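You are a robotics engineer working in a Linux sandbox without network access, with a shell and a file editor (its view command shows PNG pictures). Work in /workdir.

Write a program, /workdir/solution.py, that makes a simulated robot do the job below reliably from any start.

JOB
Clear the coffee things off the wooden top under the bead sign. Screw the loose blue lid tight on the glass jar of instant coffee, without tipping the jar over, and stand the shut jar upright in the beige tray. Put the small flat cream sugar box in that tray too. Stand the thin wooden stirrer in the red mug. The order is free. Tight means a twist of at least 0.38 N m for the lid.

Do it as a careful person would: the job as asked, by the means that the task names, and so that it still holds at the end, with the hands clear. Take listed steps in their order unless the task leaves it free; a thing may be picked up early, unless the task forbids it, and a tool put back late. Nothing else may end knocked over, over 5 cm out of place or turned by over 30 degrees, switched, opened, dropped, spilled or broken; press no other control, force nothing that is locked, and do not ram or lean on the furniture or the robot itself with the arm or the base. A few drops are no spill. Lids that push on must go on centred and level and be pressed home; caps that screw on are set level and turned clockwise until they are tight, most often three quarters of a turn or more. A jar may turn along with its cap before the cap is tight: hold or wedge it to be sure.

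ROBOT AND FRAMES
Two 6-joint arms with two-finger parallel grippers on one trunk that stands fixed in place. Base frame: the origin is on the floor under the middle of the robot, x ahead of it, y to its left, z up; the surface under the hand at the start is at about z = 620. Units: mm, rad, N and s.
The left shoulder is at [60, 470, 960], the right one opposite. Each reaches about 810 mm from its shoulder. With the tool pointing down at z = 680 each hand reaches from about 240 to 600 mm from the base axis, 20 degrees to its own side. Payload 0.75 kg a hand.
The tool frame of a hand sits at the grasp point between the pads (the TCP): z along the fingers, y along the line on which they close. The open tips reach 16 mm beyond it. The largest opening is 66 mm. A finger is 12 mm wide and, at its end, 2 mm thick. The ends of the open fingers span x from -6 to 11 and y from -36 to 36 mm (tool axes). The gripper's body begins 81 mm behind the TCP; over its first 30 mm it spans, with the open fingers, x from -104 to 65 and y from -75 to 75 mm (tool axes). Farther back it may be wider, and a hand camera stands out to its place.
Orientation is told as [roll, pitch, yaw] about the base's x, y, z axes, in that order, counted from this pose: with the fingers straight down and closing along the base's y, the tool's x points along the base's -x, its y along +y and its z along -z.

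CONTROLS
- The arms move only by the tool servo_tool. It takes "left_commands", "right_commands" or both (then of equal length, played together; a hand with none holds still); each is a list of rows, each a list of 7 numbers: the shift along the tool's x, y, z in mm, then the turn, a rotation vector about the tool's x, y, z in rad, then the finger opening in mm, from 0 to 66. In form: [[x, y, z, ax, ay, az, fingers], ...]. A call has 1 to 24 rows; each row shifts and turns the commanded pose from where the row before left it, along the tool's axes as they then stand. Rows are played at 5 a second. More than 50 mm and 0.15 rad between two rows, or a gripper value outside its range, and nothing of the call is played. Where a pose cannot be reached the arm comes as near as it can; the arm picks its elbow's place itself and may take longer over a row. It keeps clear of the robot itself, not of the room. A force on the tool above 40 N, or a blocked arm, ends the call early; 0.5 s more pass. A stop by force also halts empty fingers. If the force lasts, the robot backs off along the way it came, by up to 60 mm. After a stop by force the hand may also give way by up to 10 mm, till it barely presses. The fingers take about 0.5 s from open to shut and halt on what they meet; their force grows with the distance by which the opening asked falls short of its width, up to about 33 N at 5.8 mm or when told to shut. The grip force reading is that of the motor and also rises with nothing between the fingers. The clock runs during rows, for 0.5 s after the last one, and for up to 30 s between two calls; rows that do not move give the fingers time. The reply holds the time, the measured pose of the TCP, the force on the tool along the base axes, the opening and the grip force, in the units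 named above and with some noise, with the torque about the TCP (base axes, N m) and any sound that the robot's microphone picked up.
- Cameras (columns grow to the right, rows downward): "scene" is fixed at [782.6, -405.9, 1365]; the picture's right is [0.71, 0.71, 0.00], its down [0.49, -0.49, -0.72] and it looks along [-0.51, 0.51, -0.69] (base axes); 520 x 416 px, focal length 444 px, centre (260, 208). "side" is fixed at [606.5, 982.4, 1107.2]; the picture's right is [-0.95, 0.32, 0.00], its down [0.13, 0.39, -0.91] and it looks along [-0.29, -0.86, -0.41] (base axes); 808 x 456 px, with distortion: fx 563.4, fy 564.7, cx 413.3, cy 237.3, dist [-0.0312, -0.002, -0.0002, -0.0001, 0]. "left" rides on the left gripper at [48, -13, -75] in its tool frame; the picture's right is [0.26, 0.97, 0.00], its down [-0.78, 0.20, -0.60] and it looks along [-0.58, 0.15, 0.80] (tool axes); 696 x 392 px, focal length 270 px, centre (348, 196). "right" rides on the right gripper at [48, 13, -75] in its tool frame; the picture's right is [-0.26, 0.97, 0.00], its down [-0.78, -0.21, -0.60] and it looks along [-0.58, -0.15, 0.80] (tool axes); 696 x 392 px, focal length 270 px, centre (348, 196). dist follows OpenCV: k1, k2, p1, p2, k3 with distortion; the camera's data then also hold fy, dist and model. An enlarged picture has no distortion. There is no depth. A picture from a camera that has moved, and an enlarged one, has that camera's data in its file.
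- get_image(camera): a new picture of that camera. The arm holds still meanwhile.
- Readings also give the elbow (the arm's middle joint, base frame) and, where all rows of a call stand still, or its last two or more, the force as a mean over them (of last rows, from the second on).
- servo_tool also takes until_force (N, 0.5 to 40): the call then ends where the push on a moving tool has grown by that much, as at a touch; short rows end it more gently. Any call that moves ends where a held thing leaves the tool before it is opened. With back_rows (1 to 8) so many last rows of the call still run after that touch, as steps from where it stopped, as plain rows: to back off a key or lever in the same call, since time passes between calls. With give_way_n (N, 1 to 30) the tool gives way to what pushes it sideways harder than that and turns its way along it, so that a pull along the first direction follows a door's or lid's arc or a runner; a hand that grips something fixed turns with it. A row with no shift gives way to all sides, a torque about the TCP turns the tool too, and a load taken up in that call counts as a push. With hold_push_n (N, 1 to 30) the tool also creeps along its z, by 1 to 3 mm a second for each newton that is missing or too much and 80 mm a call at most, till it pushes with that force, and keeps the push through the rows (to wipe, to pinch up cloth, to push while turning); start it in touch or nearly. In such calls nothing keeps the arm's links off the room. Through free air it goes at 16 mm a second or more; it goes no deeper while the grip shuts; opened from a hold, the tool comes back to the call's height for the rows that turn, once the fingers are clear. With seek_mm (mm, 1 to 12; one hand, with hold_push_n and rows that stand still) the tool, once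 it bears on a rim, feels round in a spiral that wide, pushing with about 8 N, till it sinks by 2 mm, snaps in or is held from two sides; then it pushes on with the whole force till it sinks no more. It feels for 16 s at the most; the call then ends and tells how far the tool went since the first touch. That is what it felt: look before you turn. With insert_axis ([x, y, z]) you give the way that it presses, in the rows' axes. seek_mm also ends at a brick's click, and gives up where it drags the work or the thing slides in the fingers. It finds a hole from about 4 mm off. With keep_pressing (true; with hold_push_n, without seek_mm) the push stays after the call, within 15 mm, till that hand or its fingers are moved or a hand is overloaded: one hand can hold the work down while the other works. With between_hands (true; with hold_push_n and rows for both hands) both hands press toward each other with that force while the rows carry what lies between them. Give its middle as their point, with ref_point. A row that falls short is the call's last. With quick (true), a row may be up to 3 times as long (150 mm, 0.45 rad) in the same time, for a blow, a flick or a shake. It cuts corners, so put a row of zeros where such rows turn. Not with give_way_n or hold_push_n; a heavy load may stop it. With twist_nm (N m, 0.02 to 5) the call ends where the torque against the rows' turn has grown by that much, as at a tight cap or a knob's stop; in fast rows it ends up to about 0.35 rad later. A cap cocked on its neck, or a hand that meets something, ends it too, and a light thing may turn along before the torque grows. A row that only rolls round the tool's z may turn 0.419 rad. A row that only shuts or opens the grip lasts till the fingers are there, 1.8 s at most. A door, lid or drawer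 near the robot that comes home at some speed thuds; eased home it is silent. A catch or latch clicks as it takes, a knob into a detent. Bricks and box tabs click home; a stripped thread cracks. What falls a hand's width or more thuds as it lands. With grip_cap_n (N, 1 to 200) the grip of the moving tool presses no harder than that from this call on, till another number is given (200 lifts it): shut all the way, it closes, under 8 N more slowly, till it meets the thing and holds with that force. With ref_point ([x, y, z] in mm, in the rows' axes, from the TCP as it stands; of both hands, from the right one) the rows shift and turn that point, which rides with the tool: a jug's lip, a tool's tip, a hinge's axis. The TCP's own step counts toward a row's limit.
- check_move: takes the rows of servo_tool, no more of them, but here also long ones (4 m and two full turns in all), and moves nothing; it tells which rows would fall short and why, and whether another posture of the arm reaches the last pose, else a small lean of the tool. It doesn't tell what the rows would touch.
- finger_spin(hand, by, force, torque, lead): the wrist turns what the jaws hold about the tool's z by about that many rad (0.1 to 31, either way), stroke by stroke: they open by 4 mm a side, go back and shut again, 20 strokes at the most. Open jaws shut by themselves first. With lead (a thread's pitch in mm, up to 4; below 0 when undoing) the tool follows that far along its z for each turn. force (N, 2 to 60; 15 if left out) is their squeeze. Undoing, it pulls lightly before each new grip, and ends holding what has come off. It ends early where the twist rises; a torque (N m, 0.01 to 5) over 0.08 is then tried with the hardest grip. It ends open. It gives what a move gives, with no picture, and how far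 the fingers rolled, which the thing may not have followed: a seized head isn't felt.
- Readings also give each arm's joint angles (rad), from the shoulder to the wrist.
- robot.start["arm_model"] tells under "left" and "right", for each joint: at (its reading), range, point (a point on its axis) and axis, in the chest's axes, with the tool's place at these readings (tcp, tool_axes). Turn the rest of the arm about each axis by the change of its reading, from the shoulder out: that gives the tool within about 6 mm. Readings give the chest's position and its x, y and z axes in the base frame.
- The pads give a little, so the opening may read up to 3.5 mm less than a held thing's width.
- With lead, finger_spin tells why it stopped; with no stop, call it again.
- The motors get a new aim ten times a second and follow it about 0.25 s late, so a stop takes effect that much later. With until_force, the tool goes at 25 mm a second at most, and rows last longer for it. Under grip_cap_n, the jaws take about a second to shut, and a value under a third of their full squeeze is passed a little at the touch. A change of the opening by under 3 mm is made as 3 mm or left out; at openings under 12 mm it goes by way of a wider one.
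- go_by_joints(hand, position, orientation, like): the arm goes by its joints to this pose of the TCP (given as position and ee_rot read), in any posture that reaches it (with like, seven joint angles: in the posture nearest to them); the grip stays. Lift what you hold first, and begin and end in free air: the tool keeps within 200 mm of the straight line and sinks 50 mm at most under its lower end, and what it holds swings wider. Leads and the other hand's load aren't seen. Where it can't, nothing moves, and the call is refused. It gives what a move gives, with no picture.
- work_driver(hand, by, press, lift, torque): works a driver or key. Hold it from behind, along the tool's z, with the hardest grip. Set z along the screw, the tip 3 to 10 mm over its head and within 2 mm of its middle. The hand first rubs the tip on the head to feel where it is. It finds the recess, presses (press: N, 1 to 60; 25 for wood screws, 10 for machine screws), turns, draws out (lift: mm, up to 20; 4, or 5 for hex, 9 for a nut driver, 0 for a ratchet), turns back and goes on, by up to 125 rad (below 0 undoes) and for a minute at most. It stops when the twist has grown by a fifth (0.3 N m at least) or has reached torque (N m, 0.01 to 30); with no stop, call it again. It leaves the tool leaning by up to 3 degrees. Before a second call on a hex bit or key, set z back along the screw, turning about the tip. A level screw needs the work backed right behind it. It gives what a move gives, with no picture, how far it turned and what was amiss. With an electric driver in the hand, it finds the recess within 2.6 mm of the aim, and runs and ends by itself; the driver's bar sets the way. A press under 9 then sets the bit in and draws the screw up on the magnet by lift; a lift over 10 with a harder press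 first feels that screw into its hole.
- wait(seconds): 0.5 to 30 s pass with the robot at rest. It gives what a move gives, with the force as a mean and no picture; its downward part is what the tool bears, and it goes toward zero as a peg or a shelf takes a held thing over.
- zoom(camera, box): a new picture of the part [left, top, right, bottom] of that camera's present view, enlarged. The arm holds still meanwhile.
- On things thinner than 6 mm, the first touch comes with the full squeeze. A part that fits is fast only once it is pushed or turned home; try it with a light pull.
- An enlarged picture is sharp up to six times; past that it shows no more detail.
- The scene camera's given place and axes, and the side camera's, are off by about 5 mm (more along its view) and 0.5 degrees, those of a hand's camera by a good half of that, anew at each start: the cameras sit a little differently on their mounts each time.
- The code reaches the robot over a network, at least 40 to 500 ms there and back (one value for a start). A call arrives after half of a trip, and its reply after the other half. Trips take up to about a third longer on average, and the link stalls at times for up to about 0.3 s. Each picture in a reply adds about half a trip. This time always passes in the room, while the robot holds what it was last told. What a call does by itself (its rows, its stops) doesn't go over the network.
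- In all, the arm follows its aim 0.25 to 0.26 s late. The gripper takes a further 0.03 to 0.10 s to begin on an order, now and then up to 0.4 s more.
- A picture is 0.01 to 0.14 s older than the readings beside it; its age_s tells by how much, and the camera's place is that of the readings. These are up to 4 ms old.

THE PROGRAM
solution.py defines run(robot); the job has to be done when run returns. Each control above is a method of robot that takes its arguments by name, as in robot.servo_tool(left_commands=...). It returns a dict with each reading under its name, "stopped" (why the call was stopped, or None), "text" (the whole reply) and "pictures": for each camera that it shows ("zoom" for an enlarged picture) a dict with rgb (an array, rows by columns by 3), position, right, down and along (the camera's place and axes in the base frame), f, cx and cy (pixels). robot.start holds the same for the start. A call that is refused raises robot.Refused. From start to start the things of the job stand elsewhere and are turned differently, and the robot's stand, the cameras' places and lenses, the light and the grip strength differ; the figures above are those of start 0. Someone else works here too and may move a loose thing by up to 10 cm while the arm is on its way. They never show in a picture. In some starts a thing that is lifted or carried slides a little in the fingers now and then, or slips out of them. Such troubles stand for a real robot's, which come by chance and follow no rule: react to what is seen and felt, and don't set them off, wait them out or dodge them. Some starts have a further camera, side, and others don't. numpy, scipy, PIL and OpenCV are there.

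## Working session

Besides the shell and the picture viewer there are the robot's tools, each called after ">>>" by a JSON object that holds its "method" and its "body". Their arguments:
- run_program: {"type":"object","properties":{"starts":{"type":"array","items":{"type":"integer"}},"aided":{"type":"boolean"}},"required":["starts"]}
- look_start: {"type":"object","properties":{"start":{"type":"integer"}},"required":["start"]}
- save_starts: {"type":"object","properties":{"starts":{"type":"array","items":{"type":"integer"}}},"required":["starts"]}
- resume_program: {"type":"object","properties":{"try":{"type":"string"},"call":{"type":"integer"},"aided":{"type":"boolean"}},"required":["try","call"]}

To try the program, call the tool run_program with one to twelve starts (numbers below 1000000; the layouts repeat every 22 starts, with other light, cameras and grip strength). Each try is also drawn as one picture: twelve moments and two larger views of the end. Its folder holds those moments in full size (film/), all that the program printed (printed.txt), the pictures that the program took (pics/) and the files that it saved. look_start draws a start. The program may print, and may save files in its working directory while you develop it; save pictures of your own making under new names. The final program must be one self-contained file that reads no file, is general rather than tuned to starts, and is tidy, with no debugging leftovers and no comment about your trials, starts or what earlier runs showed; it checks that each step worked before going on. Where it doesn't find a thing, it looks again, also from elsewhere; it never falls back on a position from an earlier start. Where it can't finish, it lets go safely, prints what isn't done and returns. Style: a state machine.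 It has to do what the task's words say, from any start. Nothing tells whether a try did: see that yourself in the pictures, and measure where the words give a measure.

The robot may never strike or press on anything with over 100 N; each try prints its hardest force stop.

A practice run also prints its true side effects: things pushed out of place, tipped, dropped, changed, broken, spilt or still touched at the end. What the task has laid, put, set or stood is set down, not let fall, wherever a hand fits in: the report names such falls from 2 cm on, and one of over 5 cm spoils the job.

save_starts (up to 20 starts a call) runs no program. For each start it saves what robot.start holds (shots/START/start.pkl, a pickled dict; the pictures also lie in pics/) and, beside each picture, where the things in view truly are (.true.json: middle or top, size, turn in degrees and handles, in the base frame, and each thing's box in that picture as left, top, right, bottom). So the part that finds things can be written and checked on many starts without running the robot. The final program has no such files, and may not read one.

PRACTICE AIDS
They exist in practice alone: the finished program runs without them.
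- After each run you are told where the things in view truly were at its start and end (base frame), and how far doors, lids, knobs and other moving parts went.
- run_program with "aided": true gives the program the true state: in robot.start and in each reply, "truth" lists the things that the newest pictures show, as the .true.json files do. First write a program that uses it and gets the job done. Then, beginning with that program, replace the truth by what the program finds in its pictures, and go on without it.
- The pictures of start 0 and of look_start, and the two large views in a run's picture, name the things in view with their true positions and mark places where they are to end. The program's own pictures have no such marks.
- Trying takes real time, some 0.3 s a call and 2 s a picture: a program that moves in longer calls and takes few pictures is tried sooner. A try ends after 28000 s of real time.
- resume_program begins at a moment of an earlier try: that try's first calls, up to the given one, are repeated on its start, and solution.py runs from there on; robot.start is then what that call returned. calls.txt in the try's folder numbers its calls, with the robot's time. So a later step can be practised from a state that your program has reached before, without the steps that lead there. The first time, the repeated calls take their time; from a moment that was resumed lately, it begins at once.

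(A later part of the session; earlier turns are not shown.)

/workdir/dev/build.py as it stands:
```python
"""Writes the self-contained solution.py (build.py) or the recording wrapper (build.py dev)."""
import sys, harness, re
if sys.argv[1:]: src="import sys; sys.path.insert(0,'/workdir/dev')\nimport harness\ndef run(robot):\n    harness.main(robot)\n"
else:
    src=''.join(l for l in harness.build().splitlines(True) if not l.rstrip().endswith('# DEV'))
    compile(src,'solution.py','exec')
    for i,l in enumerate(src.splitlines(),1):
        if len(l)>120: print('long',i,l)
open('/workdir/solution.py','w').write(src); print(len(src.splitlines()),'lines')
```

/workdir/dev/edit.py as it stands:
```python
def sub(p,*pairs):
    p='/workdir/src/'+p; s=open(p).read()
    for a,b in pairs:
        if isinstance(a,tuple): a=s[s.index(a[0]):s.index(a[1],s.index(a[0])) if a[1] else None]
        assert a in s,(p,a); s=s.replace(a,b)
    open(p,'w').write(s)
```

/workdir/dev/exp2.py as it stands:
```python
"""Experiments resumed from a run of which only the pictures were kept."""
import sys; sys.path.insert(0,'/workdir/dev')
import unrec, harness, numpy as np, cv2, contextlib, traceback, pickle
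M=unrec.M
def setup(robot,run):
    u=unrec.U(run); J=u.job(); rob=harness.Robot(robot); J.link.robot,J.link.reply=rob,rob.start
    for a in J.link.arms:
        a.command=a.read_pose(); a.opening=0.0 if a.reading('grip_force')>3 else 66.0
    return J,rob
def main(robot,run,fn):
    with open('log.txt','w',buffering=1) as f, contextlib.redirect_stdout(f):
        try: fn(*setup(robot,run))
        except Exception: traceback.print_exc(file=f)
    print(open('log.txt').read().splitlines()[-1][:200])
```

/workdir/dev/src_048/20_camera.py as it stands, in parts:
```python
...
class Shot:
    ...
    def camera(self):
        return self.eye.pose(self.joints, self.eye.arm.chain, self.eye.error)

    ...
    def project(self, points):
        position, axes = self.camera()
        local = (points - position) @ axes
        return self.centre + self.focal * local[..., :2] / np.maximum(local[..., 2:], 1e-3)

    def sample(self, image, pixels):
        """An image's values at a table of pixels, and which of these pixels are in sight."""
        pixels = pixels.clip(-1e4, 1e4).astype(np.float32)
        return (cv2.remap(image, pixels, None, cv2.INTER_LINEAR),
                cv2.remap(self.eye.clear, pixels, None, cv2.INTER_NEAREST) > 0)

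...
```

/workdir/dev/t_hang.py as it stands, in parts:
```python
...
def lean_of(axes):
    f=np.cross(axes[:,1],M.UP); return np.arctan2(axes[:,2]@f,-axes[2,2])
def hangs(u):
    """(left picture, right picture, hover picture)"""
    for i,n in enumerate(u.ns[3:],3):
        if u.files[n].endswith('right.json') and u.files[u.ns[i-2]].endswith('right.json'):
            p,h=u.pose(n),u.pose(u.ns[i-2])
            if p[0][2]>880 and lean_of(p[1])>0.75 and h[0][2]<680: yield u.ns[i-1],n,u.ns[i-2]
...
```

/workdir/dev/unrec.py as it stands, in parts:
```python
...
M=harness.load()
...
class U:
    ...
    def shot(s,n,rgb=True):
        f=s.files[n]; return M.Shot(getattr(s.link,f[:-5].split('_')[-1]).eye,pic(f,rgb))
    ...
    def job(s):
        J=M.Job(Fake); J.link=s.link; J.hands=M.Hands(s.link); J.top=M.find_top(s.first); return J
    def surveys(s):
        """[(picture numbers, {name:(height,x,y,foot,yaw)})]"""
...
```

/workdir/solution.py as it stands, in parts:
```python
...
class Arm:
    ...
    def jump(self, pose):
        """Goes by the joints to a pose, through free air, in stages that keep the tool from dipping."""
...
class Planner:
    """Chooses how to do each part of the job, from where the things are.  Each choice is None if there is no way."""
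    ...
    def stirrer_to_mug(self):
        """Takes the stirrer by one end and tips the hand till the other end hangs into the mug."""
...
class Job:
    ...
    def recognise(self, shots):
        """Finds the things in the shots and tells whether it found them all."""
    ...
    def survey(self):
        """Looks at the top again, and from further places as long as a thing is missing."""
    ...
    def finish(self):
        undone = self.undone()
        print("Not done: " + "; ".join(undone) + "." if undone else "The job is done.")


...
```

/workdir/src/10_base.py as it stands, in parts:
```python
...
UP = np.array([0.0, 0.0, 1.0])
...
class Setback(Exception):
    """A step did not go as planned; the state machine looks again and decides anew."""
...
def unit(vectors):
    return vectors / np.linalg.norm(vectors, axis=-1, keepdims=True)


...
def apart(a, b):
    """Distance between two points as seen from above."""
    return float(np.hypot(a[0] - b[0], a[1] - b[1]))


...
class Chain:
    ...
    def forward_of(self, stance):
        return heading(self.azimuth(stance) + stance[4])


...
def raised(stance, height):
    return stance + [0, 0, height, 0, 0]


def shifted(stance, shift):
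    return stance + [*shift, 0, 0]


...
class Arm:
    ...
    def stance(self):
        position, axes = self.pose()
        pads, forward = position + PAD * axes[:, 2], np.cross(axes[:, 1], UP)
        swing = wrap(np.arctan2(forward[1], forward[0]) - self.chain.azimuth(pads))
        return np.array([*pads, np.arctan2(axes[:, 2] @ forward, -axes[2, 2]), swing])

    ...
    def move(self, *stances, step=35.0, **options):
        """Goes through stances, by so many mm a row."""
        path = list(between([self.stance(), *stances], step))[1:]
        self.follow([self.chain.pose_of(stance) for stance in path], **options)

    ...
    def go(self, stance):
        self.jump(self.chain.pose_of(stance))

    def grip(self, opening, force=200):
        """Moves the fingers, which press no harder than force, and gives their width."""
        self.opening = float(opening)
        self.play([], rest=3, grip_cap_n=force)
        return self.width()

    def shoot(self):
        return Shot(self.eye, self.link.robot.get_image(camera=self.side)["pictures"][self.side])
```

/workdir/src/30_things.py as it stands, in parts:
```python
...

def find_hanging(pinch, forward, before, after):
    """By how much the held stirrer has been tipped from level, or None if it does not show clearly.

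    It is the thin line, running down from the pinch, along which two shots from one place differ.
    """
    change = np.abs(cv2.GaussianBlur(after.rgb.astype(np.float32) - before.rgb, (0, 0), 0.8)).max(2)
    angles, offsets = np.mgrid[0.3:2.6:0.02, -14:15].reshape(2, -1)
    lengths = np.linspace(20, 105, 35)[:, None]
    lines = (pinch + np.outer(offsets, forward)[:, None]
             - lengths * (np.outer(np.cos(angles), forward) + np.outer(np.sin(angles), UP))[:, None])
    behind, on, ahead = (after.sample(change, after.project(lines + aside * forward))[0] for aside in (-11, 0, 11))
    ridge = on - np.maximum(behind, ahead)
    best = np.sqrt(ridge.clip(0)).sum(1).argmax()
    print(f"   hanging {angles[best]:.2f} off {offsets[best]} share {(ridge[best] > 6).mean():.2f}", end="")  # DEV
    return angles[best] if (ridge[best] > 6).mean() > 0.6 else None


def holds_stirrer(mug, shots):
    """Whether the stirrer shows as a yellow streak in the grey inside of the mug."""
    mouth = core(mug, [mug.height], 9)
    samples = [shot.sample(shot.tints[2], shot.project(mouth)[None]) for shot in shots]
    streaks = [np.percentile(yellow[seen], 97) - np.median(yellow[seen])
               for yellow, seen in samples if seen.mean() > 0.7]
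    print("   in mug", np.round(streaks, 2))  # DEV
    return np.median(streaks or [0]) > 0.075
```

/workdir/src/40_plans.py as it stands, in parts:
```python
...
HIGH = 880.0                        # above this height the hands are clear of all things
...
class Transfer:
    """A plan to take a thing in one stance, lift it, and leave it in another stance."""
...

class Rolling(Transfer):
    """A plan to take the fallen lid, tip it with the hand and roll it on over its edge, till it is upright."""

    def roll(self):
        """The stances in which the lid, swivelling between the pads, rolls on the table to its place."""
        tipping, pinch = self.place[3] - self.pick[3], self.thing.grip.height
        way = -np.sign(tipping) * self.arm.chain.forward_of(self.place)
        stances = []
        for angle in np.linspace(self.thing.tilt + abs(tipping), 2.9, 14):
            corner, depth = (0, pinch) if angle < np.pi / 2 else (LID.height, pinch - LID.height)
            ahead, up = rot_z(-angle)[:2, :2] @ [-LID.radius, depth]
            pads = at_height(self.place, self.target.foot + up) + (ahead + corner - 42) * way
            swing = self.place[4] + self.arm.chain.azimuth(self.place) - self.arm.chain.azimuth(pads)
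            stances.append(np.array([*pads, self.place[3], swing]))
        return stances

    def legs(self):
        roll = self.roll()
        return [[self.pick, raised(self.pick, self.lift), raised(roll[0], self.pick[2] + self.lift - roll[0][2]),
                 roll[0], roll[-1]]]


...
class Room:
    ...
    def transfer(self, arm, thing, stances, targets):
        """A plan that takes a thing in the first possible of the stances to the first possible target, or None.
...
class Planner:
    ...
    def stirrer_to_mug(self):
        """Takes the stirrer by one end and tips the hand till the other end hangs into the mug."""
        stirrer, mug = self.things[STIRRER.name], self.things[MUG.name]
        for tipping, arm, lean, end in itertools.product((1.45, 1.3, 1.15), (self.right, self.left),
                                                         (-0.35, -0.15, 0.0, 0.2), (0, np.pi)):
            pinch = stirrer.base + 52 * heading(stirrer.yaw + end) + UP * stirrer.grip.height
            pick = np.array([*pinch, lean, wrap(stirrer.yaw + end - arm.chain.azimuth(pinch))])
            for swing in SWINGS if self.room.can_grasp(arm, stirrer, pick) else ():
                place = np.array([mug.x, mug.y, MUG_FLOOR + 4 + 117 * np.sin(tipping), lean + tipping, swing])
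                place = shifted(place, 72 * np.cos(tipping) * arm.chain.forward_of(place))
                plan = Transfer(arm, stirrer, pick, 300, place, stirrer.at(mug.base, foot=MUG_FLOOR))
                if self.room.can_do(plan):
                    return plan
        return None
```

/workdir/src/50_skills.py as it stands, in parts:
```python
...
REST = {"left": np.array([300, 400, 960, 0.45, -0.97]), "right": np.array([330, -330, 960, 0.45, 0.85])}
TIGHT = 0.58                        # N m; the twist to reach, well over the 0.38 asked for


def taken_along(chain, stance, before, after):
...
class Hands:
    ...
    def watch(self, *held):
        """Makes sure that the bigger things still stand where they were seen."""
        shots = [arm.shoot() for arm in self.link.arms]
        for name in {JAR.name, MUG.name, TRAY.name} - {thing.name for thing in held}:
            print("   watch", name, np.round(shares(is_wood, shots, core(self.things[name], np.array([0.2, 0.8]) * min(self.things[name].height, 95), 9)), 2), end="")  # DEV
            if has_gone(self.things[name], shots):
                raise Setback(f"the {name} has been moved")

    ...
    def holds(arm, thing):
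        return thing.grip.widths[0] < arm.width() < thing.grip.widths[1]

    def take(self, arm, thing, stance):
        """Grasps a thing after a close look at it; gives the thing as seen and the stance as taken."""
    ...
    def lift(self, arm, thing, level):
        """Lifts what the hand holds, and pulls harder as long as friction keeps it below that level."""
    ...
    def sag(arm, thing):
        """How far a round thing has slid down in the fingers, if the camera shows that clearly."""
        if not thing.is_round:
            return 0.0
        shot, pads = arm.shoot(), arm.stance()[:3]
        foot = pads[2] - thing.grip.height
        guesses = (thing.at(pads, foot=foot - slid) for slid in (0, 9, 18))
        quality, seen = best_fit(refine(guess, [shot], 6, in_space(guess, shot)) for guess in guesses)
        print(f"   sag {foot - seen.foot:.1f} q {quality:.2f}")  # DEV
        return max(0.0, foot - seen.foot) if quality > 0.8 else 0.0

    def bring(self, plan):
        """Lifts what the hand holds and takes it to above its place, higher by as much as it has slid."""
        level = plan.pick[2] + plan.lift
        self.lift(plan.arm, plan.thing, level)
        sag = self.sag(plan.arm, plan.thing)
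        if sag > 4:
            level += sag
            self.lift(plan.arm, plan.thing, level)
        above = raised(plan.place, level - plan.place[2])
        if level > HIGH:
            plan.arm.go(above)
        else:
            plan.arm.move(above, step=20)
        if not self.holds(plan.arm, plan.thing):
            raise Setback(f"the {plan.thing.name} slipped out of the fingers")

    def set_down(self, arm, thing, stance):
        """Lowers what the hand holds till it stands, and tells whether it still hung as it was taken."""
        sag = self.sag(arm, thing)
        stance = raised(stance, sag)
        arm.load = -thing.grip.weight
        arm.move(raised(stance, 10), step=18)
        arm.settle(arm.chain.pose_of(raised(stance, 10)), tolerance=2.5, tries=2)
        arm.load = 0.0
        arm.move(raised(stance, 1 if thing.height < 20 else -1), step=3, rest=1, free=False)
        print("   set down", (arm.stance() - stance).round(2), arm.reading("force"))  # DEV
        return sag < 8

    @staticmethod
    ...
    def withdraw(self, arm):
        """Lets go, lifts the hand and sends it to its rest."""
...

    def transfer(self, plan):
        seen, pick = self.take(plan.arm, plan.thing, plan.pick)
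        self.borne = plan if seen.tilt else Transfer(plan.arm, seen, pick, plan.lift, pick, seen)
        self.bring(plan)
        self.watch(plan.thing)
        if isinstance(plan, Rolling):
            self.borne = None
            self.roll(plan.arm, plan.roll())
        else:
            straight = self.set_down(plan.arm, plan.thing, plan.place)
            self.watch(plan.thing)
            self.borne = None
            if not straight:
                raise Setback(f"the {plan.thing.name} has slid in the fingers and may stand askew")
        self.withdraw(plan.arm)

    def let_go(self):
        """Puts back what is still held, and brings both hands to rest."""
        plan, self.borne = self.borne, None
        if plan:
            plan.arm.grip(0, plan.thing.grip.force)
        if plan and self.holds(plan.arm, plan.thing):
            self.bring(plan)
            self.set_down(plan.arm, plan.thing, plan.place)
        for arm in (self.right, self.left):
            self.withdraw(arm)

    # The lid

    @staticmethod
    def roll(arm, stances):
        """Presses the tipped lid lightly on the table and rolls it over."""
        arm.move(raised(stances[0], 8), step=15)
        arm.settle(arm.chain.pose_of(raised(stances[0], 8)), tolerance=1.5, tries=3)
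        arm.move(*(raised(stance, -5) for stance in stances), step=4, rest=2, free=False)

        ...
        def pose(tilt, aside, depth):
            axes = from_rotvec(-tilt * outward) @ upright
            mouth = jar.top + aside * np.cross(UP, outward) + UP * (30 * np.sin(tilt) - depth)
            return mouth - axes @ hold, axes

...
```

View /workdir/dev/t.png

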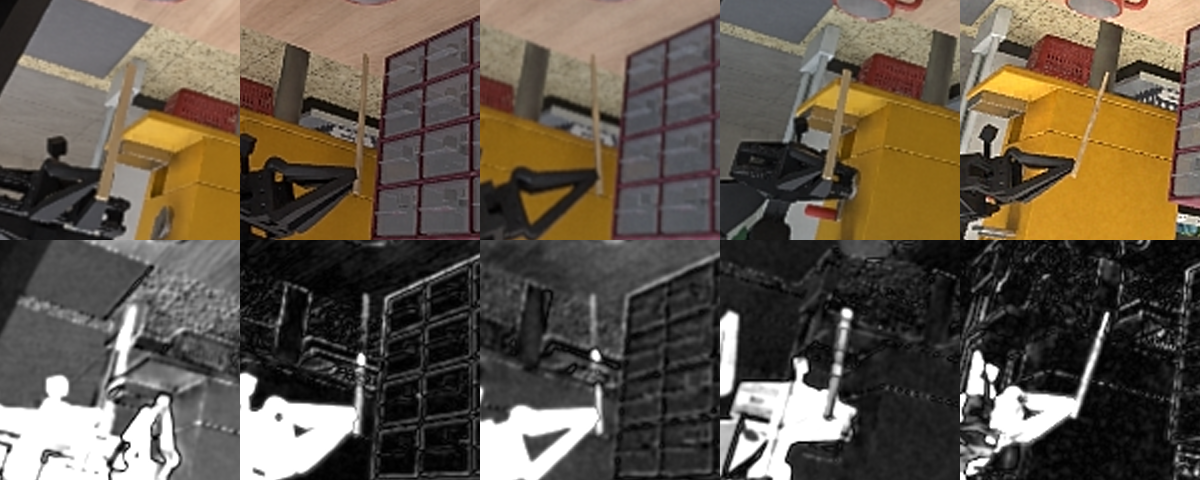

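```bash
cd /workdir/dev; python3 - <<'E'
from edit import sub
sub('30_things.py',
(('def find_hanging(','def holds_stirrer('),'''def find_hanging(pinch, forward, before, after):
    """Points along the lower part of the held stirrer, or None if it does not show clearly.

    It is the thin line, running down from the pinch, along which two shots from one place differ.
    """
    change = np.abs(cv2.GaussianBlur(after.rgb.astype(np.float32) - before.rgb, (0, 0), 0.8)).max(2)
    across = unit(np.cross(UP, pinch - after.camera()[0]))
    swivels, offsets = np.mgrid[-1.2:1.2:0.02, -4:13].reshape(2, -1, 1, 1)
    lines = pinch + offsets * forward + np.linspace(30, 114, 35)[:, None] * (np.sin(swivels) * forward
                                                                             - np.cos(swivels) * UP)
    left, on, right = (after.sample(change, after.project(lines + aside * across))[0] for aside in (-12, 0, 12))
    ridge = on - np.maximum(left, right)
    best = np.sqrt(ridge.clip(0)).sum(1).argmax()
    print(f"   hanging {swivels[best].item():.2f} off {offsets[best].item()} share {(ridge[best] > 6).mean():.2f} view {across @ forward:.2f}")  # DEV
    return lines[best] if (ridge[best] > 6).mean() > 0.6 and abs(across @ forward) > 0.3 else None


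'''))
sub('40_plans.py',
('''class Rolling(Transfer):''','''class Hanging(Transfer):
    """A plan to take the stirrer by one end and tip the hand till the other end hangs into the mug."""


class Rolling(Transfer):'''),
('''        """Takes the stirrer by one end and tips the hand till the other end hangs into the mug."""
''','''        """The more upright the stirrer hangs, the better."""
'''),
('plan = Transfer(arm, stirrer, pick, 300,','plan = Hanging(arm, stirrer, pick, 300,'))
sub('50_skills.py',
('''TIGHT = 0.58                        # N m; the twist to reach, well over the 0.38 asked for
''','''TIGHT = 0.58                        # N m; the twist to reach, well over the 0.38 asked for
SLID = 8.0                          # a thing that has slid this far in the fingers is taken anew
'''),
('for slid in (0, 9, 18))','for slid in (0, 9, 18, 27))'),
(('    def bring(self, plan):','    def set_down('),'''    def bring(self, plan, level):
        """Takes what the hand holds along that level to above its place."""
        above = raised(plan.place, level - plan.place[2])
        if level > HIGH:
            plan.arm.go(above)
        else:
            plan.arm.move(above, step=20)
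        if not self.holds(plan.arm, plan.thing):
            raise Setback(f"the {plan.thing.name} slipped out of the fingers")

    def hang(self, plan, level):
        """Brings the stirrer over the mug as the other hand's camera sees it hang; gives the stance to leave it in."""
        arm, other = plan.arm, self.right if plan.arm is self.left else self.left
        before = other.shoot()
        self.bring(plan, level)
        pads, forward = arm.stance()[:3], arm.chain.forward_of(plan.place)
        line = find_hanging(pads, forward, before, other.shoot())
        if line is None:
            return plan.place
        if apart(line[0], line[-1]) > 42:
            raise Setback("the stirrer has swivelled in the fingers")
        miss = forward @ (plan.place[:3] + line.mean(0) - pads - plan.target.base)
        print(f"   miss {miss:.1f}")  # DEV
        place = shifted(plan.place, -miss * forward)
        arm.move(raised(place, level - place[2]), step=15)
        return place

'''),
('        return sag < 8\n','        return sag < SLID\n'),
(('    def transfer(self, plan):','        for arm in (self.right, self.left):\n            self.withdraw(arm)'),'''    def transfer(self, plan):
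        arm, thing, place, level = plan.arm, plan.thing, plan.place, plan.pick[2] + plan.lift
        seen, pick = self.take(arm, thing, plan.pick)
        self.borne = plan if seen.tilt else Transfer(arm, seen, pick, plan.lift, pick, seen)
        self.lift(arm, thing, level)
        if self.sag(arm, thing) > SLID:
            raise Setback(f"the {thing.name} has slid in the fingers")
        if isinstance(plan, Hanging):
            place = self.hang(plan, level)
        else:
            self.bring(plan, level)
        self.watch(thing)
        if isinstance(plan, Rolling):
            self.borne = None
            self.roll(arm, plan.roll())
        else:
            straight = self.set_down(arm, thing, place)
            self.watch(thing)
            self.borne = None
            if not straight:
                raise Setback(f"the {thing.name} has slid in the fingers and may stand askew")
        self.withdraw(arm)

    def let_go(self):
        """Puts back what is still held, and brings both hands to rest."""
        plan, self.borne = self.borne, None
        if plan:
            plan.arm.grip(0, plan.thing.grip.force)
        if plan and self.holds(plan.arm, plan.thing):
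            if apart(plan.arm.stance(), plan.place) > 10 or abs(plan.arm.stance()[3] - plan.place[3]) > 0.2:
                level = plan.pick[2] + plan.lift + self.sag(plan.arm, plan.thing)
                self.lift(plan.arm, plan.thing, level)
                self.bring(plan, level)
            self.set_down(plan.arm, plan.thing, plan.place)
'''))
E
cat > t_hang2.py <<'E'
from t_hang import *
for g in sys.argv[1:]:
  for d in sorted(glob.glob('/workdir/runs/'+g)):
    run=os.path.basename(d); u=U(run)
    for l,r,h in hangs(u):
        p,a=u.pose(r); t=lean_of(a)-lean_of(u.pose(h)[1]); f=np.cross(a[:,1],M.UP); pads=p+10*a[:,2]
        b=[n for n in u.ns if n<h and u.files[n].endswith('left.json')][-1]
        with contextlib.redirect_stdout(io.StringIO()) as o: x=M.find_hanging(pads,f,u.shot(b),u.shot(l))
        print(run[4:],'%.2f'%(t-np.pi/2),o.getvalue().strip(),'miss',None if x is None else round(f@(x.mean(0)-pads)+72*np.cos(t)),flush=True)
E
python3 t_hang2.py '063_*' '062_*' '059_*' 2>&1 | cut -c1-120 | paste - - | column -t -s$'\t'
```

```text
bash: column: command not found
```

```bash
cd /workdir/dev; python3 t_hang2.py '063_*' '062_*' '059_*' 2>&1 | sed 's/start//;s/hanging //;s/share //' | cut -c1-100 | paste - -
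```

```text
101 -0.14 -0.12 off 2.0 1.00 view 0.98 miss 4	110 -0.13 -0.22 off 12.0 0.94 view 0.40 miss 6
125 -0.15 -0.04 off 4.0 0.86 view 0.96 miss 12	89 -0.12 -0.14 off 5.0 1.00 view 0.98 miss 4
91 -0.13 -0.12 off 3.0 1.00 view 1.00 miss 4	92 -0.13 -0.14 off 6.0 1.00 view 1.00 miss 5
93 -0.12 -0.14 off 5.0 1.00 view 0.79 miss 4	94 -0.14 -0.08 off 5.0 0.94 view 0.97 miss 10
95 -0.16 -0.14 off 2.0 0.94 view 0.96 miss 4	97 -0.13 0.14 off 6.0 1.00 view 0.97 miss 26
98 -0.13 -0.16 off 7.0 1.00 view 1.00 miss 5	99 -0.13 -0.10 off 5.0 1.00 view 0.69 miss 7
103 -0.14 -0.18 off 6.0 0.80 view 0.99 miss 3	78 -0.13 -0.12 off 0.0 1.00 view 0.36 miss 1
79 -0.13 -0.02 off 4.0 1.00 view 0.98 miss 12	80 -0.13 -0.08 off 4.0 0.97 view 0.91 miss 8
82 -0.14 -0.12 off 4.0 1.00 view 0.97 miss 5	83 -0.13 -0.18 off 7.0 0.94 view 1.00 miss 4
84 -0.14 -0.12 off -1.0 1.00 view 0.97 miss 0	85 -0.13 -0.14 off 5.0 1.00 view 0.99 miss 5
86 -0.15 -0.14 off 4.0 0.97 view 1.00 miss 5	87 -0.14 -0.12 off 5.0 1.00 view 0.98 miss 7
90 -0.15 -0.16 off 5.0 0.94 view 0.97 miss 4	96 -0.13 -0.14 off 4.0 1.00 view 0.91 miss 3
67 -0.11 -0.10 off 1.0 0.94 view 0.98 miss 2	68 -0.11 -0.10 off 5.0 1.00 view 0.96 miss 6
69 -0.14 -0.14 off 7.0 0.97 view 1.00 miss 7	70 -0.14 -0.10 off 4.0 0.89 view 1.00 miss 7
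71 -0.13 -0.06 off 4.0 0.94 view 0.97 miss 9	73 -0.16 -0.16 off 4.0 0.94 view 0.96 miss 4
74 -0.13 -0.06 off 2.0 1.00 view 0.91 miss 7	75 -0.14 -0.14 off 4.0 1.00 view 0.97 miss 4
76 -0.12 -0.12 off 5.0 0.89 view 1.00 miss 5	77 -0.12 -0.04 off 3.0 1.00 view 0.69 miss 9
81 -0.14 -0.16 off 6.0 0.49 view 0.99 miss None	88 -0.13 -0.10 off 3.0 0.89 view 0.72 miss 5
```

```bash
cd /workdir/dev; python3 - <<'E'
from edit import sub
sub('50_skills.py',
(('            if apart(plan.arm.stance(), plan.place) > 10 or','            self.set_down(plan.arm, plan.thing, plan.place)\n        for arm'),'''            level = plan.pick[2] + plan.lift
            if apart(plan.arm.stance(), plan.place) > 10:
                level += self.sag(plan.arm, plan.thing)
            self.lift(plan.arm, plan.thing, level)
            self.bring(plan, level)
'''))
E
cat > e_hang.py <<'E'
"""resume 063_start97 call 379 (stirrer lifted): the new hang step"""
import exp2, numpy as np, unrec, contextlib, io
M=exp2.M
def fn(J,rob):
    u=unrec.U('063_start97'); K=u.job()
    with contextlib.redirect_stdout(io.StringIO()): K.recognise([u.shot(n) for n in u.surveys()[6][0]])
    J.things=J.hands.things=K.things; J.tight=True; J.set_down={'jar','sugar box'}
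    plan=M.Planner(J.link,J.things,24.0).stirrer_to_mug(); H=J.hands; arm=plan.arm; arm.opening=0.0
    arm.jump(arm.pose())
    place=H.hang(plan,plan.pick[2]+plan.lift); H.watch(plan.thing); H.set_down(arm,plan.thing,place); H.watch(plan.thing); H.withdraw(arm)
    J.set_down.add('stirrer'); J.survey(); J.finish()
def run(robot): exp2.main(robot,'063_start97',fn)
E
printf "import sys; sys.path.insert(0,'/workdir/dev')\nfrom e_hang import run\n" > ../solution.py
```

```text
(no output)
```

>>> {"method": "resume_program", "body": {"try": "063_start97", "call": 379}}

```text
start 97: the program ran to its end; ended at 619 s after 39 calls; force stops 0; side effects: none; picture: runs/064_start97/film.png
truly, at the start (base frame, mm): coffee jar middle [465.0, 99.0, 701.0], turned -27.0 degrees; wooden stirrer middle [372.0, -286.0, 622.0], turned 78.0 degrees; staff mug0 top [506.0, -170.0, 626.0], turned 11.0 degrees; finished work tray top [393.0, 353.0, 622.0], turned 123.0 degrees; sugar box middle [446.0, 6.0, 626.0], turned 84.0 degrees; lid middle [310.0, -40.0, 633.0], turned -90.0 degrees; mug middle [524.0, -166.0, 668.0], turned 11.0 degrees; finished work tray middle [393.0, 353.0, 640.0], turned 123.0 degrees; round bead middle [787.0, 167.0, 860.0], turned 165.0 degrees; round bead middle [787.0, 133.0, 860.0], turned -71.0 degrees; star charm middle [787.0, 229.0, 853.0], turned -88.0 degrees; star charm middle [785.0, 265.0, 853.0], turned 148.0 degrees
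truly, at the end (base frame, mm): coffee jar middle [360.0, 400.0, 705.0], turned -18.0 degrees; wooden stirrer middle [500.0, -173.0, 680.0], turned -145.0 degrees; staff mug0 top [506.0, -170.0, 626.0], turned 11.0 degrees; finished work tray top [393.0, 353.0, 622.0], turned 123.0 degrees; sugar box middle [426.0, 301.0, 630.0], turned 175.0 degrees; lid middle [360.0, 400.0, 777.0], turned 158.0 degrees; mug middle [524.0, -166.0, 668.0], turned 11.0 degrees; finished work tray middle [393.0, 353.0, 640.0], turned 123.0 degrees; letter S bead middle [786.0, -103.0, 859.0], turned -62.0 degrees; star charm middle [787.0, 229.0, 853.0], turned -88.0 degrees; round bead middle [787.0, 167.0, 860.0], turned 165.0 degrees; letter T bead middle [786.0, -200.0, 859.0], turned -62.0 degrees; star charm middle [785.0, 265.0, 853.0], turned 148.0 degrees; round bead middle [787.0, 133.0, 860.0], turned -71.0 degrees; letter M bead middle [786.0, -103.0, 786.0], turned -62.0 degrees; letter R bead middle [786.0, -6.0, 859.0], turned -62.0 degrees
truly, parts that move: capsule machine crank turns from 0 (shut) to 1110 (open) degrees: 0 at the start, 0 to 0 on the way, 0 at the end; top plan chest drawer slides from 0 (shut) to 613 (open) mm: 0 at the start, 0 to 0 on the way, 0 at the end; second plan chest drawer slides from 0 (shut) to 613 (open) mm: -0 at the start, -0 to -0 on the way, -0 at the end; third plan chest drawer slides from 0 (shut) to 613 (open) mm: 0 at the start, 0 to 0 on the way, 0 at the end
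The job is done.
```

```bash
cd /workdir; cut -c1-200 runs/064_start97/log.txt | head -20
```

```text
   hanging 0.14 off 7.0 share 1.00 view 0.97
   miss 25.7
   watch jar []   watch tray []   watch mug [0.]   set down [ 0.35 -0.4   0.81  0.   -0.  ] [-5.5 -2.3 10.3]
   watch jar []   watch tray []   watch mug [0.]   tray 620 score 0.69 quality 0.86 [388.7 350.5 620. ]
   mug 620 score 0.39 quality 0.84 [ 501.4 -173.4  620. ]
   jar 624 score 0.59 quality 1.00 [354. 406. 624.]
   lid on jar quality 1.00 [354.9 396.8 763.6]
   sugar box 624 score 0.82 quality 1.00 [420.4 298.2 624. ]
   in mug [0.14 0.13 0.2  0.21]
The job is done.
```

```bash
cd /workdir; python3 dev/build.py; wc -l solution.py; grep -n "DEV" solution.py | head; python3 -c "import ast,sys; ast.parse(open('solution.py').read()); print('ok')"; cp solution.py dev/solution_065.py; diff dev/solution_062.py solution.py | wc -l
```

```text
1729 lines
1729 solution.py
ok
110
```

```bash
cd /workdir; sed -n 1,420p solution.py
```

```text
"""Clears the coffee things off the wooden top.

The robot first photographs the top with both hand cameras, calibrates its arms on these pictures and finds the
things.  A state machine then screws the lid on the jar (the left hand turns, the right one wedges the jar), stands
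the jar in the tray, lays the sugar box beside it and stands the stirrer in the mug.  Units: mm, rad, N.
"""
import contextlib
import itertools
from collections import Counter
from dataclasses import dataclass, replace
from functools import cached_property

import cv2
import numpy as np
from scipy.spatial.transform import Rotation

TABLE = 620.0                       # height of the wooden top
UP = np.array([0.0, 0.0, 1.0])
OPEN = 66.0                         # widest finger opening
PAD = 10.0                          # the middle of the pads lies this far beyond the TCP


class Setback(Exception):
    """A step did not go as planned; the state machine looks again and decides anew."""


# ---------------------------------------------------------------------------------------------------- geometry

def rot_x(a):
    c, s = np.cos(a), np.sin(a)
    return np.array([[1, 0, 0], [0, c, -s], [0, s, c]])


def rot_y(a):
    c, s = np.cos(a), np.sin(a)
    return np.array([[c, 0, s], [0, 1, 0], [-s, 0, c]])


def rot_z(a):
    c, s = np.cos(a), np.sin(a)
    return np.array([[c, -s, 0], [s, c, 0], [0, 0, 1]])


def from_rotvec(vector):
    return Rotation.from_rotvec(vector).as_matrix()


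def to_rotvec(matrix):
    return Rotation.from_matrix(matrix).as_rotvec()


def wrap(angle):
    return (angle + np.pi) % (2 * np.pi) - np.pi


def unit(vectors):
    return vectors / np.linalg.norm(vectors, axis=-1, keepdims=True)


def heading(angle):
    return np.array([np.cos(angle), np.sin(angle), 0.0])


def at_height(point, z):
    return np.array([point[0], point[1], z], float)


def apart(a, b):
    """Distance between two points as seen from above."""
    return float(np.hypot(a[0] - b[0], a[1] - b[1]))


DOWN = np.diag([-1.0, 1.0, -1.0])   # tool axes with the fingers straight down


def tool_axes(roll, pitch, yaw):
    return rot_z(yaw) @ rot_y(pitch) @ rot_x(roll) @ DOWN


# -------------------------------------------------------------------------------------------------------- arms

class Chain:
    """Kinematics of one arm, from its joint readings q.  A pose is (position, axes) of the TCP.

    The error holds the six joints' offsets from their readings, the shoulder's shift and the tilt of its stand.
    """
    UPPER, CRANK, FORE, HAND = np.hypot(60, 300), np.arctan2(60, 300), 300.0, 199.7
    FLANGE = np.array([[0.0, 0, 1], [0, 1, 0], [-1, 0, 0]])
    LOWEST = np.array([-2.9, -1.7, 0.1, -2.85, -1.7, -2.9])       # joint ranges with room for friction
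    HIGHEST = np.array([2.9, 1.215, 3.0, 2.85, 2.05, 2.9])
    REACH = 563.0                                                 # of the wrist, from the shoulder

    def __init__(self, side, error=np.zeros(11)):
        self.sign = 1 if side == "right" else -1
        self.offset = error[:6]
        self.shoulder = np.array([60.0, -470.0 * self.sign, 960.0]) + error[6:9]
        self.stand = from_rotvec([*error[9:], 0])

    def links(self, q):
        """The pose at q, and a point on the axis and the axis of each joint."""
        q = q + self.offset
        waist = self.stand @ rot_z(self.sign * q[0])
        upper = waist @ rot_y(q[1])
        fore = upper @ rot_y(q[2] - np.pi / 2)
        bent = fore @ rot_x(self.sign * q[3])
        hand = bent @ rot_y(q[4]) @ rot_x(self.sign * q[5])
        elbow = self.shoulder + upper @ [60, 0, 300]
        wrist = elbow + fore[:, 0] * self.FORE
        points = np.array([self.shoulder, self.shoulder, elbow, wrist, wrist, wrist])
        axes = np.array([self.sign * waist[:, 2], upper[:, 1], fore[:, 1], self.sign * fore[:, 0], bent[:, 1],
                         self.sign * hand[:, 0]])
        return (wrist + hand[:, 0] * self.HAND, hand @ self.FLANGE), points, axes

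    def forward(self, q):
        return self.links(q)[0]

    def inverse(self, pose, near=np.zeros(6)):
        """The joint readings for a pose, with the forearm's roll as close as can be to that in near."""
        position, axes = self.stand.T @ (pose[0] - self.shoulder), self.stand.T @ pose[1]
        wrist = position - self.HAND * axes[:, 2]
        azimuth, out = np.arctan2(wrist[1], wrist[0]), np.hypot(wrist[0], wrist[1])
        cos = min(1.0, (wrist @ wrist - self.UPPER ** 2 - self.FORE ** 2) / (2 * self.UPPER * self.FORE))
        bend = np.arccos(cos)
        rise = np.arctan2(out, wrist[2]) - np.arctan2(self.FORE * np.sin(bend), self.UPPER + self.FORE * cos)
        m = (rot_z(azimuth) @ rot_y(rise + bend - np.pi / 2)).T @ axes @ self.FLANGE.T
        roll = self.sign * np.arctan2(m[1, 0], -m[2, 0])
        if abs(wrap(roll + np.pi) - near[3]) < abs(roll - near[3]):
            roll = wrap(roll + np.pi)
        m = rot_x(self.sign * roll).T @ m
        return np.array([self.sign * azimuth, rise - self.CRANK, bend + self.CRANK, roll,
                         np.arctan2(-m[2, 0], m[0, 0]), self.sign * np.arctan2(-m[1, 2], m[1, 1])]) - self.offset

    def stretch(self, pose):
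        return np.linalg.norm(pose[0] - self.HAND * pose[1][:, 2] - self.shoulder)

    def allows(self, pose, q, spare):
        """Whether the arm reaches a pose with so many mm to spare, its joints in range and its wrist bent."""
        in_range = np.minimum(q - self.LOWEST, self.HIGHEST - q).min() > spare / 500
        return self.stretch(pose) + spare <= self.REACH and in_range and abs(q[4]) > 0.15

    def strain(self, stance):
        """How unwelcome a stance is: the hand should lean little, but a stretched arm moves badly."""
        return abs(stance[3]) + max(0.0, self.stretch(self.pose_of(stance)) - 500) / 60

    def azimuth(self, point):
        return np.arctan2(point[1] - self.shoulder[1], point[0] - self.shoulder[0])

    def pose_of(self, stance):
        """The pose for a stance [x, y, z, lean, swing], in which the fingers close along a level line.

        x, y and z give the middle of the pads; lean tips the fingers forward from straight down, and swing turns
        that forward direction away from the line that leads out from the shoulder.
        """
        axes = rot_z(self.azimuth(stance) + stance[4]) @ rot_y(-stance[3]) @ DOWN
        return stance[:3] - PAD * axes[:, 2], axes

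    def forward_of(self, stance):
        return heading(self.azimuth(stance) + stance[4])


def between(stances, step):
    """Stances along the straight legs through the given ones, so many mm apart."""
    yield stances[0]
    for start, end in itertools.pairwise(stances):
        count = int(max(np.linalg.norm((end - start)[:3]) / step, np.linalg.norm((end - start)[3:]) / 0.13)) + 1
        yield from np.linspace(start, end, count + 1)[1:]


def raised(stance, height):
    return stance + [0, 0, height, 0, 0]


def shifted(stance, shift):
    return stance + [*shift, 0, 0]


class Link:
    """The robot with its newest readings and both arms."""

    def __init__(self, robot):
        self.robot, self.reply = robot, robot.start
        self.left, self.right = Arm(self, "left"), Arm(self, "right")
        self.arms = (self.left, self.right)

    def call(self, tool, **arguments):
        """Runs a tool that gives readings and tells why it was stopped, if it was."""
        try:
            self.reply = getattr(self.robot, tool)(**arguments)
        except self.robot.Refused as refusal:
            raise Setback(f"{tool} was refused: {refusal}") from refusal
        if self.reply["stopped"]:
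            for arm in self.arms:
                arm.command, arm.lead, arm.load = arm.read_pose(), np.zeros(6), 0.0
        return self.reply["stopped"]


class Arm:
    """One arm, driven to true poses in spite of its faulty readings, soft joints and friction."""
    STIFFNESS = np.array([43, 265, 227, 10.4, 37, 10.4])          # N m / rad

    def __init__(self, link, side):
        self.link, self.side = link, side
        self.stated = Chain(side)           # the arm as its servo and its readings take it to be
        self.chain = Chain(side)            # the arm as it is
        self.command = self.read_pose()     # the pose that the servo aims at, in its own terms
        self.lead = np.zeros(6)             # how far that aim runs ahead of the joints to overcome friction
        self.bias = np.zeros((2, 6))        # learnt part of the joints' lag, when rising and when falling
        self.load = 0.0                     # downward force to exert; below zero, a weight to bear
        self.opening = OPEN
        self.eye = Eye(self, link.robot.start["pictures"][side])

    def reading(self, name):
        return np.array(self.link.reply[f"{self.side}_{name}"], float)

    def read_pose(self):
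        return self.reading("position"), tool_axes(*self.reading("ee_rot"))

    def joints(self, pose=None):
        """Joint readings, sharpened by the pose reading where the wrist is not stretched."""
        coarse = np.delete(self.reading("joint angles"), 2)
        fine = self.stated.inverse(pose or self.read_pose(), coarse)
        return fine if abs(coarse[4]) > 0.2 else coarse

    def pose(self):
        return self.chain.forward(self.joints())

    def stance(self):
        position, axes = self.pose()
        pads, forward = position + PAD * axes[:, 2], np.cross(axes[:, 1], UP)
        swing = wrap(np.arctan2(forward[1], forward[0]) - self.chain.azimuth(pads))
        return np.array([*pads, np.arctan2(axes[:, 2] @ forward, -axes[2, 2]), swing])

    def width(self):
        return float(self.reading("grip_width"))

    def lag(self, q):
        """By how much the joints come to rest beyond their aim, after rising and after falling."""
        points = self.chain.links(q)[1]
        out = apart(points[3], points[0]) - 330
        return self.bias + [[-0.0025, 0.002 + 2e-5 * out, -0.003, -0.002, -0.004, -0.003],
                            [0.0025, 0.033 + 5e-5 * out, 0.011, 0.002, 0.005, 0.003]]

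    def aim(self, q):
        """The pose to command so that the joints rest at q and the tool exerts its load."""
        (position, _), points, axes = self.chain.links(q)
        torques = np.cross(axes, position - points) @ UP * -self.load / 1000
        return self.stated.forward(q + self.lead + torques / self.STIFFNESS)

    def play(self, aims, rest=0, **options):
        """Commands these poses one after the other, then rests for so many rows; tells why it was stopped."""
        rows = []
        for position, axes in aims:
            shift, turn = position - self.command[0], to_rotvec(self.command[1].T @ axes)
            count = int(max(np.linalg.norm(shift) / 49, np.linalg.norm(turn) / 0.148)) + 1
            for i in range(count):
                frame = self.command[1] @ from_rotvec(turn * i / count)
                rows.append([*(frame.T @ shift / count).tolist(), *(turn / count).tolist(), self.opening])
            self.command = position, axes
        rows += [[0, 0, 0, 0, 0, 0, self.opening]] * rest
        for first in range(0, len(rows), 24):
            stopped = self.link.call("servo_tool", **{f"{self.side}_commands": rows[first:first + 24]}, **options)
            if stopped:
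                return stopped
            if "out of reach" in self.link.reply["text"]:
                goal, self.command = self.command[0], self.aim(self.joints())
                return "its aim is out of reach" if np.linalg.norm(goal - self.command[0]) > 20 else None
        return None

    def follow(self, poses, rest=0, free=True):
        """Goes through true poses.  In free air it also learns from where the joints end."""
        passed, aims, trend = self.joints(), [], np.zeros(6)
        for pose in poses:
            q = self.chain.inverse(pose, passed)
            moves = np.abs(q - passed) > 0.0007
            trend = np.where(moves, np.sign(q - passed), trend)
            rising, falling = self.lag(q)
            self.lead = np.where(moves, np.where(trend > 0, -rising, -falling), self.lead)
            passed = np.where(moves, q, passed)
            aims.append(self.aim(q))
        stopped = self.play(aims, rest)
        if stopped:
            raise Setback(f"the {self.side} arm was stopped: {stopped}")
        if free:
            miss = np.clip(self.joints() - q, -0.006, 0.006)
            self.bias = np.clip(self.bias + 0.5 * miss * [trend > 0, trend < 0], -0.008, 0.008)

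    def line(self, pose, step=35.0, **options):
        """Goes straight to a pose, by so many mm a row."""
        position, axes = self.pose()
        shift, turn = pose[0] - position, to_rotvec(axes.T @ pose[1])
        count = int(max(np.linalg.norm(shift) / step, np.linalg.norm(turn) / 0.11)) + 1
        self.follow([(position + shift * t, axes @ from_rotvec(turn * t)) for t in np.arange(1, count + 1) / count],
                    **options)

    def move(self, *stances, step=35.0, **options):
        """Goes through stances, by so many mm a row."""
        path = list(between([self.stance(), *stances], step))[1:]
        self.follow([self.chain.pose_of(stance) for stance in path], **options)

    def settle(self, pose, tolerance=1.0, tries=5):
        """Corrects the last millimetres till the TCP rests at the pose."""
        for _ in range(tries):
            if np.abs(self.pose()[0] - pose[0]).max() < tolerance:
                break
            self.follow([pose], rest=1)

    def press(self, poses, load, **options):
        """Goes through true poses while bearing on something with a load; tells why it was stopped."""
        q, aims = self.joints(), []
        for pose, self.load in zip(poses, np.broadcast_to(load, len(poses))):
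            q = self.chain.inverse(pose, q)
            aims.append(self.aim(q))
        return self.play(aims, **options)

    def jump(self, pose):
        """Goes by the joints to a pose, through free air, in stages that keep the tool from dipping."""
        start, end = self.joints(), self.chain.inverse(pose)
        lowest = min(self.pose()[0][2], pose[0][2])
        for q in np.linspace(start, end, int(np.abs(end - start)[:5].max() / 0.8) + 2)[1:]:
            passing = self.chain.forward(q)[0]
            q[1] -= max(lowest - passing[2], 0) / apart(passing, self.chain.shoulder)
            position, axes = self.stated.forward(q)
            try:
                stopped = self.link.call("go_by_joints", hand=self.side, position=position.tolist(),
                                         orientation=Rotation.from_matrix(axes @ DOWN).as_euler("xyz").tolist(),
                                         like=np.insert(q, 2, 0).tolist())
            except Setback:
                self.follow([self.chain.forward(step) for step in np.linspace(self.joints(), q, 13)[1:]], rest=1)
                continue
            if stopped:
                raise Setback(f"the {self.side} arm was stopped: {stopped}")
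            self.command, self.lead = (position, axes), q - self.joints()

    def go(self, stance):
        self.jump(self.chain.pose_of(stance))

    def grip(self, opening, force=200):
        """Moves the fingers, which press no harder than force, and gives their width."""
        self.opening = float(opening)
        self.play([], rest=3, grip_cap_n=force)
        return self.width()

    def shoot(self):
        return Shot(self.eye, self.link.robot.get_image(camera=self.side)["pictures"][self.side])

# ----------------------------------------------------------------------------------------------------- cameras

def camera_axes(picture):
    u, _, v = np.linalg.svd(np.array([picture["right"], picture["down"], picture["along"]]).T)
    return u @ v


class Eye:
    """A hand camera: its stated mount on the tool, the mount's error, and how it renders the scene."""

    def __init__(self, arm, picture):
        self.arm = arm
        self.place = np.array([48.0, 13.0 * arm.chain.sign, -75.0])
        self.axes = arm.read_pose()[1].T @ camera_axes(picture)
        self.error = np.zeros(6)            # shift and turn of the true mount, in the tool's axes
        self.clear = None                   # pixels that the open fingers do not cover
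        self.wood = None                    # colour of the wooden top

    def pose(self, q, chain, error):
        position, axes = chain.forward(q)
        return position + axes @ (self.place + error[:3]), axes @ from_rotvec(error[3:]) @ self.axes


class Shot:
    """A picture of a hand camera with the joint readings at which it was taken."""

    def __init__(self, eye, picture):
        self.eye, self.rgb, self.focal = eye, picture["rgb"], picture["f"]
        self.centre = np.array([picture["cx"], picture["cy"]]) - 0.5
        axes = camera_axes(picture) @ eye.axes.T
        self.joints = eye.arm.joints((picture["position"] - axes @ eye.place, axes))

    def camera(self):
        return self.eye.pose(self.joints, self.eye.arm.chain, self.eye.error)

    def rays(self, pixels):
        """Directions of pixels in the camera's axes."""
        return unit(np.c_[(pixels - self.centre) / self.focal, np.ones(len(pixels))])

    def project(self, points):
        position, axes = self.camera()
        local = (points - position) @ axes
        return self.centre + self.focal * local[..., :2] / np.maximum(local[..., 2:], 1e-3)

    def sample(self, image, pixels):
        """An image's values at a table of pixels, and which of these pixels are in sight."""
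        pixels = pixels.clip(-1e4, 1e4).astype(np.float32)
        return (cv2.remap(image, pixels, None, cv2.INTER_LINEAR),
                cv2.remap(self.eye.clear, pixels, None, cv2.INTER_NEAREST) > 0)

    @cached_property
    def tints(self):
        """How much lighter, redder and yellower than the wood each pixel is, as logarithms."""
        ratio = (cv2.GaussianBlur(self.rgb.astype(np.float32), (0, 0), 0.9) + 4) / (self.eye.wood + 4)
        red, green, blue = np.log(ratio, dtype=np.float32).transpose(2, 0, 1)
        return (red + green + blue) / 3, red - green, green - blue


def learn_look(eye, shots):
    """Learns which pixels the fingers, dark in nearly all shots, leave clear, and the colour of the wood."""
    light = np.percentile([cv2.GaussianBlur(shot.rgb.max(2), (0, 0), 1.5) for shot in shots], 70, axis=0)
    bright = cv2.threshold(light.astype(np.uint8), 0, 1, cv2.THRESH_OTSU)[1]
    eye.clear = cv2.erode(bright, np.ones((9, 9), np.uint8))
    x, y = np.mgrid[300:680:4, -300:200:4]
    samples = [shot.sample(shot.rgb, shot.project(np.dstack([x, y, np.full(x.shape, TABLE)]))) for shot in shots]
    eye.wood = np.median(np.vstack([colours[seen] for colours, seen in samples]), axis=0)


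class Calibration:
    """Finds the errors of both arms and of their cameras' mounts from features that the shots share.

    Matching rays have to meet, and most meet on the wooden top or on the floor.
    """
    SPREAD = np.tile([0.02, 0.008, 0.008, 0.04, 0.04, 0.04, 3, 3, 3, 0.007, 0.007, 3, 3, 3, 0.005, 0.005, 0.005], 2)
```

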